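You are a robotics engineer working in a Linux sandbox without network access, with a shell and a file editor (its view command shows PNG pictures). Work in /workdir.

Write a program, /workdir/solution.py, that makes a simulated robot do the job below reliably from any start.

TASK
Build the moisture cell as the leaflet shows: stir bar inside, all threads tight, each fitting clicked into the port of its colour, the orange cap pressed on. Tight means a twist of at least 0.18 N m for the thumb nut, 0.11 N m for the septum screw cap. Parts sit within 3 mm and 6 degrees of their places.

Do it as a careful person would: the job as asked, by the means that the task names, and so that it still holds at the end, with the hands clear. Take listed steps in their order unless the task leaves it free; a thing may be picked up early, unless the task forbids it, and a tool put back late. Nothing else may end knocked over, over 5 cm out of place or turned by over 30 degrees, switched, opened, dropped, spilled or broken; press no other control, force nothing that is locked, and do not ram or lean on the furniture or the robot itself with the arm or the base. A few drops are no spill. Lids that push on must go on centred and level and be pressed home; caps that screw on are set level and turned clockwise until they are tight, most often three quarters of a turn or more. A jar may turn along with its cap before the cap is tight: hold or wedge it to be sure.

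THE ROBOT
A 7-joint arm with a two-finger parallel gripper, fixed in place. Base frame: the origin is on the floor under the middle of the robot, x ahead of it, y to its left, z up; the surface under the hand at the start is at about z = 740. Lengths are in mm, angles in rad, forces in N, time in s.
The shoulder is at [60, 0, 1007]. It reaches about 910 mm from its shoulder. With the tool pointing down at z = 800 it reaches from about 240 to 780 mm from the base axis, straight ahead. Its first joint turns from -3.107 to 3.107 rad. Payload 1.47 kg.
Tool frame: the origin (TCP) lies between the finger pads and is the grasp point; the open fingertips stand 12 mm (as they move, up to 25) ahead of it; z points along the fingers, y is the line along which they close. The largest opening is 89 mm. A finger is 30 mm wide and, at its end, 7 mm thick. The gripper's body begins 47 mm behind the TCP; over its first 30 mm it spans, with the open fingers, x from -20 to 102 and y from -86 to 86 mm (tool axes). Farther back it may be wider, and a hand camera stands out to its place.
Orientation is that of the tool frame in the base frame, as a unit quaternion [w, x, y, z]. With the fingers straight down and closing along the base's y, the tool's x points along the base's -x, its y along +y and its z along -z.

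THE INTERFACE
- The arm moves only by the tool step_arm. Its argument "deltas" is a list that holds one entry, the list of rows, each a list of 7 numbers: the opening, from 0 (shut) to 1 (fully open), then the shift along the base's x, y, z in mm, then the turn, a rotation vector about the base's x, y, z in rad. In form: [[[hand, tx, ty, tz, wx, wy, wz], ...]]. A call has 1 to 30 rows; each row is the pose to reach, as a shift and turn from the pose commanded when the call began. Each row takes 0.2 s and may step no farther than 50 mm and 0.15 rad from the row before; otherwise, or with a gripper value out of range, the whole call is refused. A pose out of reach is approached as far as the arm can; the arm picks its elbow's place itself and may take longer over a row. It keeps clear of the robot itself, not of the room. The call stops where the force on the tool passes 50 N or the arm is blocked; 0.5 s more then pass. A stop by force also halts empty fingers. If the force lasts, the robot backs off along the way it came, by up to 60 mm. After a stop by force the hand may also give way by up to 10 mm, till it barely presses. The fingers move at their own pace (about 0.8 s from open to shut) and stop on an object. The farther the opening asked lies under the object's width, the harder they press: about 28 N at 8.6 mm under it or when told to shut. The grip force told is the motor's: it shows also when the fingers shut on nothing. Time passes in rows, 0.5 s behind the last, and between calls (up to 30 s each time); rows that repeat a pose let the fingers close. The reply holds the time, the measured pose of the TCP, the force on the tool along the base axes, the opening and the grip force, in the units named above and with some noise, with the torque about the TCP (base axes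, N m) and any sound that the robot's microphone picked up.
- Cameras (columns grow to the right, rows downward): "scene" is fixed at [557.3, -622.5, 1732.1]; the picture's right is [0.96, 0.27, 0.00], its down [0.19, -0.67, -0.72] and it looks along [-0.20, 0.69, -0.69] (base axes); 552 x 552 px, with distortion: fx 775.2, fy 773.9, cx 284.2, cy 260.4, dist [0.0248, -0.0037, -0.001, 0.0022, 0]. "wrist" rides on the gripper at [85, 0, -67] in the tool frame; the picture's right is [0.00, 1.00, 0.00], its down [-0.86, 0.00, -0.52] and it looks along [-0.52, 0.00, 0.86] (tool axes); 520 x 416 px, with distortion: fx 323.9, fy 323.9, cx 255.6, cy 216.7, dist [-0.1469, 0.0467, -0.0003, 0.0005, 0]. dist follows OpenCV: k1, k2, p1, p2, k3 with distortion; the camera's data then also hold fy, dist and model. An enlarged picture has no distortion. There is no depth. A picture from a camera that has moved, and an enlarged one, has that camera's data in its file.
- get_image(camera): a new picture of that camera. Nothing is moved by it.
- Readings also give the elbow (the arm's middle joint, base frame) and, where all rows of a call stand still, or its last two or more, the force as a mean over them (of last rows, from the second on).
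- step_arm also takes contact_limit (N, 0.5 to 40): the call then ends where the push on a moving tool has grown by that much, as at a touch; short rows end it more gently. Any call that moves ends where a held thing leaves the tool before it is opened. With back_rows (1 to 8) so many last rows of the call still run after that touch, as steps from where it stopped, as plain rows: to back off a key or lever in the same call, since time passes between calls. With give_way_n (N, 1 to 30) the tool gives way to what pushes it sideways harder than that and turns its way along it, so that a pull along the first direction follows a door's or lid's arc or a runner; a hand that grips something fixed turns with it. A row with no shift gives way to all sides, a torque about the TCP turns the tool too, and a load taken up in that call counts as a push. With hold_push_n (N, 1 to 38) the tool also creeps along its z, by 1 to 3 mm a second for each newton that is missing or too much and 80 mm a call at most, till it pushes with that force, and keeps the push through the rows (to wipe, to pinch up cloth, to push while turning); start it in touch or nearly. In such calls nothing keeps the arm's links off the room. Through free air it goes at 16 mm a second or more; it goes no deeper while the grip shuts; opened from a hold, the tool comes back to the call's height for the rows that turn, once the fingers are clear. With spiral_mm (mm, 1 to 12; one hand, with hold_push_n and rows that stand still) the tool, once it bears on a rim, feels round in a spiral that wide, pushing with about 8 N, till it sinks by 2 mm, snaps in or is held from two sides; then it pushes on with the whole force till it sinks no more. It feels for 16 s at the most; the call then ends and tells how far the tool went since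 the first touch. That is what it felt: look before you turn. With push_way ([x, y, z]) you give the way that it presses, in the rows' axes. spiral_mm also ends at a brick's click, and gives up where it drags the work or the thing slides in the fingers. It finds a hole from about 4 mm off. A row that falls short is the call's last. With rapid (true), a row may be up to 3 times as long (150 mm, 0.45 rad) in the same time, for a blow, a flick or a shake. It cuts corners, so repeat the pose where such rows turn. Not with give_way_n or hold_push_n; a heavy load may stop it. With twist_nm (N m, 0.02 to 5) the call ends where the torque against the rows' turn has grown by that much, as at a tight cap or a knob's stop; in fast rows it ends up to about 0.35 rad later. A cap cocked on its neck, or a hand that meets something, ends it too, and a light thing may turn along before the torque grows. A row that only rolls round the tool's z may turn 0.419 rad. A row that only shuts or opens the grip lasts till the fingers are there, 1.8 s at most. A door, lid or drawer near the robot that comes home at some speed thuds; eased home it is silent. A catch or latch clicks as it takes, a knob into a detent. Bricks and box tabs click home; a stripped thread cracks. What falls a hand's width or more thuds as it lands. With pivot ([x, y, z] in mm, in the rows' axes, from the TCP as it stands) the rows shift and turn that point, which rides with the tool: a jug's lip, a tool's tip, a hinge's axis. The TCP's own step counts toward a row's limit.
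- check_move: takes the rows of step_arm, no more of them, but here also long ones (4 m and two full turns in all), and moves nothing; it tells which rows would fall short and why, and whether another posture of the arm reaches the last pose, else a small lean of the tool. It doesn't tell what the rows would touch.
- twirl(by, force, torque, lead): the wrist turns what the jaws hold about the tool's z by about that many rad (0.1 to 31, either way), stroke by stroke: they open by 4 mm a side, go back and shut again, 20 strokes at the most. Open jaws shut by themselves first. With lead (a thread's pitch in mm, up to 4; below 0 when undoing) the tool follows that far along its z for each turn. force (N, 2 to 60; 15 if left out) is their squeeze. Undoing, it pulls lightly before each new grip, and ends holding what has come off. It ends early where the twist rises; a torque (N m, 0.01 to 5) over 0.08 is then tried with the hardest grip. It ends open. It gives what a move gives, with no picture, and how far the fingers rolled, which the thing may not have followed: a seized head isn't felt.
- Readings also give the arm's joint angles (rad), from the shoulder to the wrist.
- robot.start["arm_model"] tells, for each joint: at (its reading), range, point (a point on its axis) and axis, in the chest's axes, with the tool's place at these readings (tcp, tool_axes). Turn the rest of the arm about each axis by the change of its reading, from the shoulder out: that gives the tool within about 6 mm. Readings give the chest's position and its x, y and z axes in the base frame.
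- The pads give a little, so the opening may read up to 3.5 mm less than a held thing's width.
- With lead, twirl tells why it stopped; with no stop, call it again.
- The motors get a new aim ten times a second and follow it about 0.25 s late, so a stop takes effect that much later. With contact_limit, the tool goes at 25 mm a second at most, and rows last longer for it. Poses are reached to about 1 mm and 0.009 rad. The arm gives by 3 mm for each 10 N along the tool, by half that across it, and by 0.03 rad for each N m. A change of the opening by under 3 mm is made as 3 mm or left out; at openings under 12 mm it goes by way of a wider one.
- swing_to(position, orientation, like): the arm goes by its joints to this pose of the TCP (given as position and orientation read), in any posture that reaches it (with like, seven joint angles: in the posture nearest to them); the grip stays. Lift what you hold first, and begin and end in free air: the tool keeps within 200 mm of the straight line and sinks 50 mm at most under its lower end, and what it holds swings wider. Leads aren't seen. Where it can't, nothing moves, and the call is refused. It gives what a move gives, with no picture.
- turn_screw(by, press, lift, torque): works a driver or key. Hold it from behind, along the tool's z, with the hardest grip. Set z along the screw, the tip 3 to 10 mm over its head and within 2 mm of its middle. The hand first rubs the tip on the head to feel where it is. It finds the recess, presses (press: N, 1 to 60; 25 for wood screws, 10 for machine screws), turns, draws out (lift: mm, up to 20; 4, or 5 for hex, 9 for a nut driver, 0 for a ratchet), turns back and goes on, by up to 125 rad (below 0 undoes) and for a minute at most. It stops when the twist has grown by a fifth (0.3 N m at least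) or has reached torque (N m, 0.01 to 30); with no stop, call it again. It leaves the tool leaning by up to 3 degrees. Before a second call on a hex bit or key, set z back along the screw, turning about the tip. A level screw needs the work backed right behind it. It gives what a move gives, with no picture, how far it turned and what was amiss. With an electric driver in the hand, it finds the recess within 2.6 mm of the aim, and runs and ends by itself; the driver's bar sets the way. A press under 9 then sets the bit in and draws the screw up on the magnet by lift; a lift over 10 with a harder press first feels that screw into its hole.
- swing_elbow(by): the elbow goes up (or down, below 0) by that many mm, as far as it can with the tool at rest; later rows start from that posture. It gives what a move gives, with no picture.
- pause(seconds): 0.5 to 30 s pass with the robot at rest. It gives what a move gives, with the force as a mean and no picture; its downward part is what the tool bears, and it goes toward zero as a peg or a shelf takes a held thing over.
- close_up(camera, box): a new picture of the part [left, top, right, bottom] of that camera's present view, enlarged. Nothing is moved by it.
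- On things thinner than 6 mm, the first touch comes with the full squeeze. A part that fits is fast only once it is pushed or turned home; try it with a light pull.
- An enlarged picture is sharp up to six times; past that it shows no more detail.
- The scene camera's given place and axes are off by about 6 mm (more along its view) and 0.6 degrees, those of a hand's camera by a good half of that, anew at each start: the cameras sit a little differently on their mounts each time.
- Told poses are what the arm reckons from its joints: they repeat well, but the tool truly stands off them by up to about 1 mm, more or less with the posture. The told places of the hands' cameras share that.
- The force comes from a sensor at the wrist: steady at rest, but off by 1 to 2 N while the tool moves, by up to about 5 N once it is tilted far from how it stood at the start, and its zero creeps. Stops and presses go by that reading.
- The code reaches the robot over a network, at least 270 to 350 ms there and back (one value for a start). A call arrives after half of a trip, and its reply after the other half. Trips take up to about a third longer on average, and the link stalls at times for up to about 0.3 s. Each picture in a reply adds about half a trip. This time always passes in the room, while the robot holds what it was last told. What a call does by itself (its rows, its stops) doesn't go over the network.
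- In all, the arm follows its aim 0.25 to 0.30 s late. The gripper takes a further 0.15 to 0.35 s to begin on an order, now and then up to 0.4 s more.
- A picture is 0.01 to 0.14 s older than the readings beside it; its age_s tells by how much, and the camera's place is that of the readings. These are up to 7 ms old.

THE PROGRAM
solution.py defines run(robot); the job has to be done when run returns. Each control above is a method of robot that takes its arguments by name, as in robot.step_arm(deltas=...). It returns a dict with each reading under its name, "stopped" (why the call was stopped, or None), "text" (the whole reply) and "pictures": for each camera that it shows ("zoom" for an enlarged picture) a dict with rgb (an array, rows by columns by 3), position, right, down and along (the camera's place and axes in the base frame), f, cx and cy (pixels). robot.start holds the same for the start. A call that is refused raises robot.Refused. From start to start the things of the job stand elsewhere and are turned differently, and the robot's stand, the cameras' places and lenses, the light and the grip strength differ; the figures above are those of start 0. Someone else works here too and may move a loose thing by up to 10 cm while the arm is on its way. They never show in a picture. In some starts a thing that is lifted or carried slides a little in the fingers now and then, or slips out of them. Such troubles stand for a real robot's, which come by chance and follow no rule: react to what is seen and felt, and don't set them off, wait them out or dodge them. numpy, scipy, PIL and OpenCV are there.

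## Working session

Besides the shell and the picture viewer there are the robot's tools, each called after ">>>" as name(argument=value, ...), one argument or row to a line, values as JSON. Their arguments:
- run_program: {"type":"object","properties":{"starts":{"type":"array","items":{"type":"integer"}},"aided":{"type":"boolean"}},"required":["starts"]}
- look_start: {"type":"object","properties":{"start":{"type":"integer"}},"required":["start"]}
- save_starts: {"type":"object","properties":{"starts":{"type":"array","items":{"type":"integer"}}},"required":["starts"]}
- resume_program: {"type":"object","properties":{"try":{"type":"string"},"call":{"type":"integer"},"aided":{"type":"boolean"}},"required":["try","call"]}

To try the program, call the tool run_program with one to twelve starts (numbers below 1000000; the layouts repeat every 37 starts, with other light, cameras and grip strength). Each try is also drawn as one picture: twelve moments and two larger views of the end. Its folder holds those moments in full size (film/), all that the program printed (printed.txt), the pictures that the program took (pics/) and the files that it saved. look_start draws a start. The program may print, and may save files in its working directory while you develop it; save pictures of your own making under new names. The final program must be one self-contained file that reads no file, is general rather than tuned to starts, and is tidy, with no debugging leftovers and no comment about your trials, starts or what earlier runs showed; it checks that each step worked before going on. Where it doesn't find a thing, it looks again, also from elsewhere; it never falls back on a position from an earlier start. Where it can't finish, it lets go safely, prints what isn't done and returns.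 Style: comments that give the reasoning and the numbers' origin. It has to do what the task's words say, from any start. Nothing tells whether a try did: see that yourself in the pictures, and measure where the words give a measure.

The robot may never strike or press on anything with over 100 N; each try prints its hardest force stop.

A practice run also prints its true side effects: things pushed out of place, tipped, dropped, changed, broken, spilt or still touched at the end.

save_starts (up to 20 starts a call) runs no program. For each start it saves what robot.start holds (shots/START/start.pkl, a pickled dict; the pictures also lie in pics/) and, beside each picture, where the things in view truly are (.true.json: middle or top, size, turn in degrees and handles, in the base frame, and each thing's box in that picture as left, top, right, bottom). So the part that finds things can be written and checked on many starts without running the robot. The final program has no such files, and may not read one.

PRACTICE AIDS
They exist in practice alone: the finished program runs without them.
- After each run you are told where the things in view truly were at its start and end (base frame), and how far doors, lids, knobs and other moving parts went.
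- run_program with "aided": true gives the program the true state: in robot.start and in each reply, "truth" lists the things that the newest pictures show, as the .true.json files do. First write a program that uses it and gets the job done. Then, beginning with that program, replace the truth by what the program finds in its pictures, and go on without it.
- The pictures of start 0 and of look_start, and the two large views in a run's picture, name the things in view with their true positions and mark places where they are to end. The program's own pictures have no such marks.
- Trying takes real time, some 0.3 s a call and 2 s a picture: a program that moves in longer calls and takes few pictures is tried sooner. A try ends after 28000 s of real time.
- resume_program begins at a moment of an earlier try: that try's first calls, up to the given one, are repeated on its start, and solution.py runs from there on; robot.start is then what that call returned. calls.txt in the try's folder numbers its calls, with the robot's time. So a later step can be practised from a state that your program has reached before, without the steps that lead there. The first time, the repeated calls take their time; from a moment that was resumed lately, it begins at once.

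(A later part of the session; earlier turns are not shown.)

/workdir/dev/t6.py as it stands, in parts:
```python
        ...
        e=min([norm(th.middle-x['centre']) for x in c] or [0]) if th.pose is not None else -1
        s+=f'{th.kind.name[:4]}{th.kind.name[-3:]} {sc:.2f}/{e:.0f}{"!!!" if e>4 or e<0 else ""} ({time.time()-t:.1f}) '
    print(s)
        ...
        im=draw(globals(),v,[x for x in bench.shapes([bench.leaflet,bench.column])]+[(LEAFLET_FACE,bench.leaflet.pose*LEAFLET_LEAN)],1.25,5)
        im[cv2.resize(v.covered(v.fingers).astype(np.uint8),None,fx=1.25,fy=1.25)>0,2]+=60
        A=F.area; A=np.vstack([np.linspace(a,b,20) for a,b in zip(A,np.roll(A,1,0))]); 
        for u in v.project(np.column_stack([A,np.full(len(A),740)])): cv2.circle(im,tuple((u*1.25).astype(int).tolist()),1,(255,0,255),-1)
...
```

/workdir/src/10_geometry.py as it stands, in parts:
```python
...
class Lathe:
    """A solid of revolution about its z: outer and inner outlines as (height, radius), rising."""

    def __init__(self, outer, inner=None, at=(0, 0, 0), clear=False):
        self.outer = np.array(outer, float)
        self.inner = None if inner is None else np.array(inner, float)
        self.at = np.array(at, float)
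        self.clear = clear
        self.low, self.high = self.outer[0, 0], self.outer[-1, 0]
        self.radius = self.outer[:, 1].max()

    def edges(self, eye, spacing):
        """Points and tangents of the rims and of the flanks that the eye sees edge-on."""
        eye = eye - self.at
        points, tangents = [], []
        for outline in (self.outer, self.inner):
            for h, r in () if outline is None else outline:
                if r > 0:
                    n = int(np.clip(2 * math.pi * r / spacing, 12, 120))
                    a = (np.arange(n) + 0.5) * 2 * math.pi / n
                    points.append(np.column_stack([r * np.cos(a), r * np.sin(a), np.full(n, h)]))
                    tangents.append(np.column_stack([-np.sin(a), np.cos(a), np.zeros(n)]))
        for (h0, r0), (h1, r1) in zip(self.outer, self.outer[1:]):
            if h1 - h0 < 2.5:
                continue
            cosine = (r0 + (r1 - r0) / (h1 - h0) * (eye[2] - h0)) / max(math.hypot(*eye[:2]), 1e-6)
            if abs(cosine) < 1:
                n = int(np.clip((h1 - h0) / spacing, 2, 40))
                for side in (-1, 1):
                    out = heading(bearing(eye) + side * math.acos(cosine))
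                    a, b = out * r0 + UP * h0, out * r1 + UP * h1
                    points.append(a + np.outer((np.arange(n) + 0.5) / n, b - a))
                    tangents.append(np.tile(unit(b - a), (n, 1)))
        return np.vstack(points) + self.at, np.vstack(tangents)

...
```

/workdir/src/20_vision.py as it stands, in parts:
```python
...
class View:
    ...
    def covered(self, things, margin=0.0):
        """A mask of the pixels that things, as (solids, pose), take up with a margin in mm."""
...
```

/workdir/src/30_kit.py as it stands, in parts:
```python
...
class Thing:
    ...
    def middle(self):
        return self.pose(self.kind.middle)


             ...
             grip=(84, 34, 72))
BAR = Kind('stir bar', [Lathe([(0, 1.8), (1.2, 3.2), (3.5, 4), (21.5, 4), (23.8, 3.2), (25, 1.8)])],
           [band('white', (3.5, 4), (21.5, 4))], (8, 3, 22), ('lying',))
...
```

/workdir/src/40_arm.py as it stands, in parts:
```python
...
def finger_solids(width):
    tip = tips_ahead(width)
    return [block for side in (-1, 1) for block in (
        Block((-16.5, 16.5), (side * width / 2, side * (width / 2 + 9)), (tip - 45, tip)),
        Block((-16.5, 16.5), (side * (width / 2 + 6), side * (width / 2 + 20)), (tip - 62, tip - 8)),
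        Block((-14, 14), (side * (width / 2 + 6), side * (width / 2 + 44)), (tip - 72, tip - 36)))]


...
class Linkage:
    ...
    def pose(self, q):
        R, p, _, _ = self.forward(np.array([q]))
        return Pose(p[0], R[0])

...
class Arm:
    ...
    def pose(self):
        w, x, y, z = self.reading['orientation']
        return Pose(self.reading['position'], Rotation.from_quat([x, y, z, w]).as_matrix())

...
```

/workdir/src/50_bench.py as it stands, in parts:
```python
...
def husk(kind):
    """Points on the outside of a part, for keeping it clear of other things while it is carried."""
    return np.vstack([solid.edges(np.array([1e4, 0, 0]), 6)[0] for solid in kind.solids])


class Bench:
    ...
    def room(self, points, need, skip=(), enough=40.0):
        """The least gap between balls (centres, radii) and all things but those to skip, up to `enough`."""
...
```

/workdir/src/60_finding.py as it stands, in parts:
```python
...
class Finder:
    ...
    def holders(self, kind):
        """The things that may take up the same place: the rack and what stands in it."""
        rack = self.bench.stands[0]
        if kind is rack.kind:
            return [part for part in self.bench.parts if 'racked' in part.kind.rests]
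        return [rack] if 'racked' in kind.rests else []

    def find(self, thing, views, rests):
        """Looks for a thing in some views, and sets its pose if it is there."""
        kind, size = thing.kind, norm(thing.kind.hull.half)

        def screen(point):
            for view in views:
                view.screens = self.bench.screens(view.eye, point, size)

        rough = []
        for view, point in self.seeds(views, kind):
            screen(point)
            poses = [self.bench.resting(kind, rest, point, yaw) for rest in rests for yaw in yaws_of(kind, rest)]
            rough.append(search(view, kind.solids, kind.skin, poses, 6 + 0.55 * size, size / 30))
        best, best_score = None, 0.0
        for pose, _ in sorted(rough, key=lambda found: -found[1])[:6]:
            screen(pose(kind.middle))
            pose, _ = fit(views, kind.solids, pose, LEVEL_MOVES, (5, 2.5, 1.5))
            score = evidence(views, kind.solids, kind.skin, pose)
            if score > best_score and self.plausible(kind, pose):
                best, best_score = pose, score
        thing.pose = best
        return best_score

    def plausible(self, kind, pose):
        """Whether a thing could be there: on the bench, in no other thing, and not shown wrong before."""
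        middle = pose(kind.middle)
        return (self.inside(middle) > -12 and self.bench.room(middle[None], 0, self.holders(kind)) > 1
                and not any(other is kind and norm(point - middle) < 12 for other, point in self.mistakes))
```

View /workdir/v/a.png

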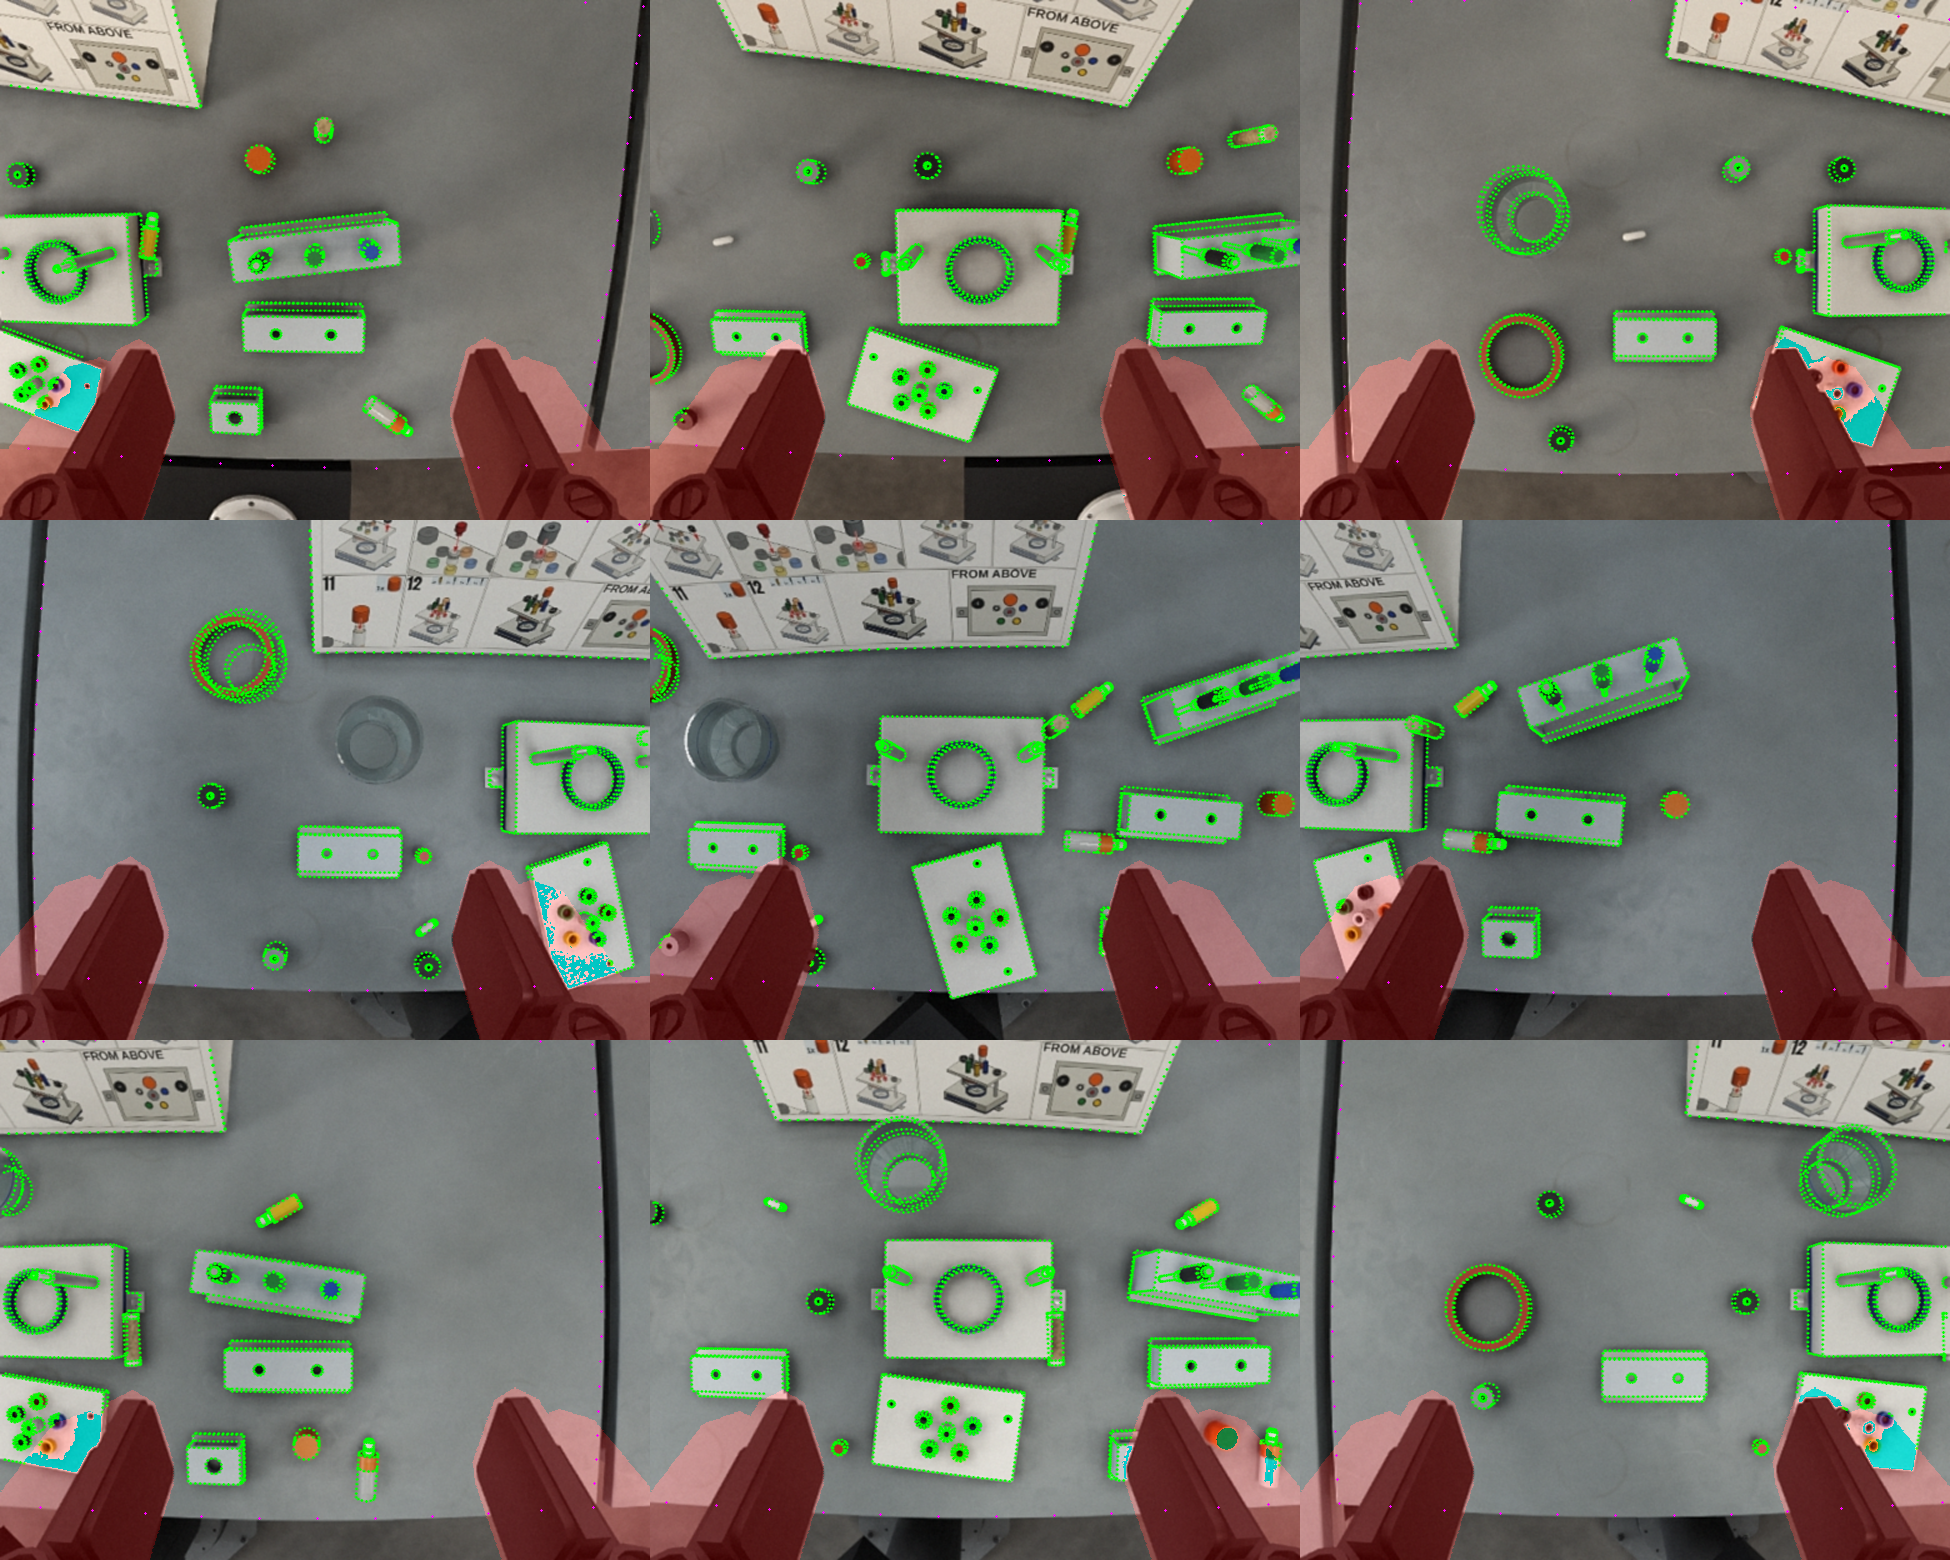

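```bash
cd /workdir && python - <<'EOF'
p='/workdir/src/40_arm.py'; s=open(p).read()
s=s.replace("(width / 2 + 20)), (tip - 62, tip - 8))","(width / 2 + 16)), (tip - 62, tip - 14))").replace("(width / 2 + 44)), (tip - 72, tip - 36))","(width / 2 + 40)), (tip - 72, tip - 48))")
open(p,'w').write(s)
p='/workdir/src/60_finding.py'; s=open(p).read()
s=s.replace("self.bench.room(middle[None], 0, self.holders(kind)) > 1","self.bench.room(pose(husk(kind)), 0, self.holders(kind)) > -2.5")
s=s.replace("LEVEL_MOVES, (5, 2.5, 1.5))\n            score","LEVEL_MOVES, (3, 2, 1.5))\n            score")
open(p,'w').write(s)
p='/workdir/src/10_geometry.py'; s=open(p).read()
s=s.replace('''    """A solid of revolution about its z: outer and inner outlines as (height, radius), rising."""

    def __init__(self, outer, inner=None, at=(0, 0, 0), clear=False):''','''    """A solid of revolution about its z: outer and inner outlines as (height, radius), rising.

    A clear one hides nothing; on a smooth one the bends of the outline don't show as rims."""

    def __init__(self, outer, inner=None, at=(0, 0, 0), clear=False, smooth=False):''')
s=s.replace("        self.clear = clear\n","        self.clear, self.smooth = clear, smooth\n")
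s=s.replace("""        for outline in (self.outer, self.inner):
            for h, r in () if outline is None else outline:
                if r > 0:
                    n = int(np.clip(2 * math.pi * r / spacing, 12, 120))
                    a = (np.arange(n) + 0.5) * 2 * math.pi / n
                    points.append(np.column_stack([r * np.cos(a), r * np.sin(a), np.full(n, h)]))
                    tangents.append(np.column_stack([-np.sin(a), np.cos(a), np.zeros(n)]))
""","""        for h, r in [*(self.outer[[0, -1]] if self.smooth else self.outer), *(() if self.inner is None else self.inner)]:
            n = int(np.clip(2 * math.pi * r / spacing, 12, 120))
            a = (np.arange(n) + 0.5) * 2 * math.pi / n
            points.append(np.column_stack([r * np.cos(a), r * np.sin(a), np.full(n, h)]))
            tangents.append(np.column_stack([-np.sin(a), np.cos(a), np.zeros(n)]))
""").replace("            if h1 - h0 < 2.5:","            if h1 - h0 < 2.5 and not self.smooth:")
open(p,'w').write(s)
p='/workdir/src/30_kit.py'; s=open(p).read()
s=s.replace("[Lathe([(0, 1.8), (1.2, 3.2), (3.5, 4), (21.5, 4), (23.8, 3.2), (25, 1.8)])]","[Lathe([(0.1, 1), (1.2, 2.9), (4, 4), (21, 4), (23.8, 2.9), (24.9, 1)], smooth=True)]")
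open(p,'w').write(s)
p='/workdir/dev/t6.py'; s=open(p).read()
s=s.replace(" ({time.time()-t:.1f}) "," ").replace("        im[cv2.resize(v.covered(v.fingers).astype(np.uint8),None,fx=1.25,fy=1.25)>0,2]+=60\n","")
open(p,'w').write(s)
EOF
cd dev; (python t6.py 0 1 2 3 4 5 6 & python t6.py 7 8 9 10 11 12 13; wait) | sort -n
```

```text
0 t 0.3 lidlid 0.68/1 sealing 0.00/593!!! draiube 0.38/1 dositip 0.38/1 elecode 0.47/2 portper 0.60/1 dryiube 0.47/3 orancap 0.00/166!!! sievdge 0.09/470!!! septtum 0.00/-1!!! rackack 0.57/0 stopand 0.57/0 septand 0.12/0 sievand 0.00/-1!!! glasell 0.15/287!!! thumnut 0.71/1 thumnut 0.31/132!!! septcap 0.30/585!!! stirbar 0.34/501!!! 
1 t 0.2 lidlid 0.57/1 sealing 0.81/1 draiube 0.46/1 dositip 0.49/1 elecode 0.51/0 portper 0.48/1 dryiube 0.56/1 orancap 0.78/1 sievdge 0.64/2 septtum 0.71/1 rackack 0.62/0 stopand 0.62/0 septand 0.63/0 sievand 0.43/0 glasell 0.32/6!!! thumnut 0.78/1 thumnut 0.77/1 septcap 0.67/1 stirbar 0.58/193!!! 
2 t 0.2 lidlid 0.69/2 sealing 0.80/2 draiube 0.39/2 dositip 0.45/2 elecode 0.48/2 portper 0.57/1 dryiube 0.59/2 orancap 0.78/1 sievdge 0.58/2 septtum 0.70/1 rackack 0.60/0 stopand 0.61/0 septand 0.59/0 sievand 0.38/0 glasell 0.39/5!!! thumnut 0.75/1 thumnut 0.73/2 septcap 0.66/1 stirbar 0.56/1 
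3 t 0.2 lidlid 0.56/0 sealing 0.76/1 draiube 0.35/1 dositip 0.38/1 elecode 0.46/1 portper 0.48/1 dryiube 0.50/1 orancap 0.71/2 sievdge 0.46/1 septtum 0.67/1 rackack 0.57/0 stopand 0.59/0 septand 0.56/0 sievand 0.46/0 glasell 0.34/4 thumnut 0.75/2 thumnut 0.68/1 septcap 0.70/0 stirbar 0.19/316!!! 
4 t 0.2 lidlid 0.62/0 sealing 0.81/2 draiube 0.43/1 dositip 0.48/1 elecode 0.58/1 portper 0.58/1 dryiube 0.55/1 orancap 0.76/1 sievdge 0.51/0 septtum 0.69/2 rackack 0.61/0 stopand 0.63/0 septand 0.61/0 sievand 0.40/0 glasell 0.35/1 thumnut 0.75/2 thumnut 0.75/2 septcap 0.68/2 stirbar 0.40/2 
5 t 0.2 lidlid 0.67/1 sealing 0.80/1 draiube 0.52/1 dositip 0.66/2 elecode 0.53/1 portper 0.54/1 dryiube 0.56/1 orancap 0.72/1 sievdge 0.65/1 septtum 0.72/1 rackack 0.61/0 stopand 0.64/0 septand 0.59/0 sievand 0.48/0 glasell 0.41/1 thumnut 0.75/1 thumnut 0.74/1 septcap 0.67/1 stirbar 0.52/1 
6 t 0.2 lidlid 0.00/-1!!! sealing 0.78/2 draiube 0.00/-1!!! dositip 0.00/-1!!! elecode 0.27/575!!! portper 0.00/-1!!! dryiube 0.00/-1!!! orancap 0.00/-1!!! sievdge 0.15/796!!! septtum 0.69/1 rackack 0.16/0 stopand 0.04/0 septand 0.04/0 sievand 0.13/0 glasell 0.32/1 thumnut 0.74/1 thumnut 0.73/1 septcap 0.67/1 stirbar 0.48/267!!! 
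7 t 0.3 lidlid 0.78/2 sealing 0.81/1 draiube 0.46/1 dositip 0.56/1 elecode 0.52/1 portper 0.54/1 dryiube 0.62/1 orancap 0.72/1 sievdge 0.62/1 septtum 0.72/1 rackack 0.60/0 stopand 0.60/0 septand 0.56/0 sievand 0.44/0 glasell 0.36/2 thumnut 0.79/1 thumnut 0.78/1 septcap 0.73/1 stirbar 0.40/1 
8 t 0.2 lidlid 0.56/2 sealing 0.78/2 draiube 0.49/2 dositip 0.60/2 elecode 0.60/2 portper 0.56/1 dryiube 0.54/1 orancap 0.73/2 sievdge 0.44/1 septtum 0.62/2 rackack 0.56/0 stopand 0.63/0 septand 0.55/0 sievand 0.41/0 glasell 0.36/4!!! thumnut 0.74/1 thumnut 0.70/1 septcap 0.63/2 stirbar 0.54/256!!! 
9 t 0.2 lidlid 0.73/0 sealing 0.81/1 draiube 0.37/1 dositip 0.50/1 elecode 0.50/0 portper 0.60/1 dryiube 0.60/1 orancap 0.76/1 sievdge 0.59/1 septtum 0.72/1 rackack 0.49/0 stopand 0.68/0 septand 0.61/0 sievand 0.42/0 glasell 0.36/2 thumnut 0.74/0 thumnut 0.74/1 septcap 0.68/1 stirbar 0.48/271!!! 
10 t 0.2 lidlid 0.69/2 sealing 0.81/1 draiube 0.52/2 dositip 0.58/2 elecode 0.64/1 portper 0.57/2 dryiube 0.56/2 orancap 0.75/2 sievdge 0.55/2 septtum 0.67/1 rackack 0.58/0 stopand 0.66/0 septand 0.55/0 sievand 0.44/0 glasell 0.35/3 thumnut 0.77/2 thumnut 0.33/2 septcap 0.27/98!!! stirbar 0.37/331!!! 
11 t 0.2 lidlid 0.55/2 sealing 0.00/664!!! draiube 0.34/0 dositip 0.46/1 elecode 0.46/1 portper 0.52/1 dryiube 0.19/143!!! orancap 0.72/1 sievdge 0.50/1 septtum 0.00/-1!!! rackack 0.56/0 stopand 0.00/-1!!! septand 0.44/0 sievand 0.50/0 glasell 0.23/453!!! thumnut 0.34/252!!! thumnut 0.24/452!!! septcap 0.16/321!!! stirbar 0.31/102!!! 
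12 t 0.2 lidlid 0.54/0 sealing 0.80/0 draiube 0.00/-1!!! dositip 0.00/-1!!! elecode 0.15/261!!! portper 0.56/0 dryiube 0.03/281!!! orancap 0.00/319!!! sievdge 0.21/593!!! septtum 0.56/1 rackack 0.16/0 stopand 0.00/-1!!! septand 0.16/0 sievand 0.04/0 glasell 0.29/5!!! thumnut 0.73/0 thumnut 0.72/0 septcap 0.70/1 stirbar 0.37/0 
13 t 0.2 lidlid 0.67/1 sealing 0.79/1 draiube 0.44/1 dositip 0.63/1 elecode 0.55/1 portper 0.57/1 dryiube 0.44/1 orancap 0.72/1 sievdge 0.58/0 septtum 0.70/1 rackack 0.53/0 stopand 0.63/0 septand 0.56/0 sievand 0.42/0 glasell 0.36/4 thumnut 0.75/1 thumnut 0.73/4!!! septcap 0.67/0 stirbar 0.37/1 
```

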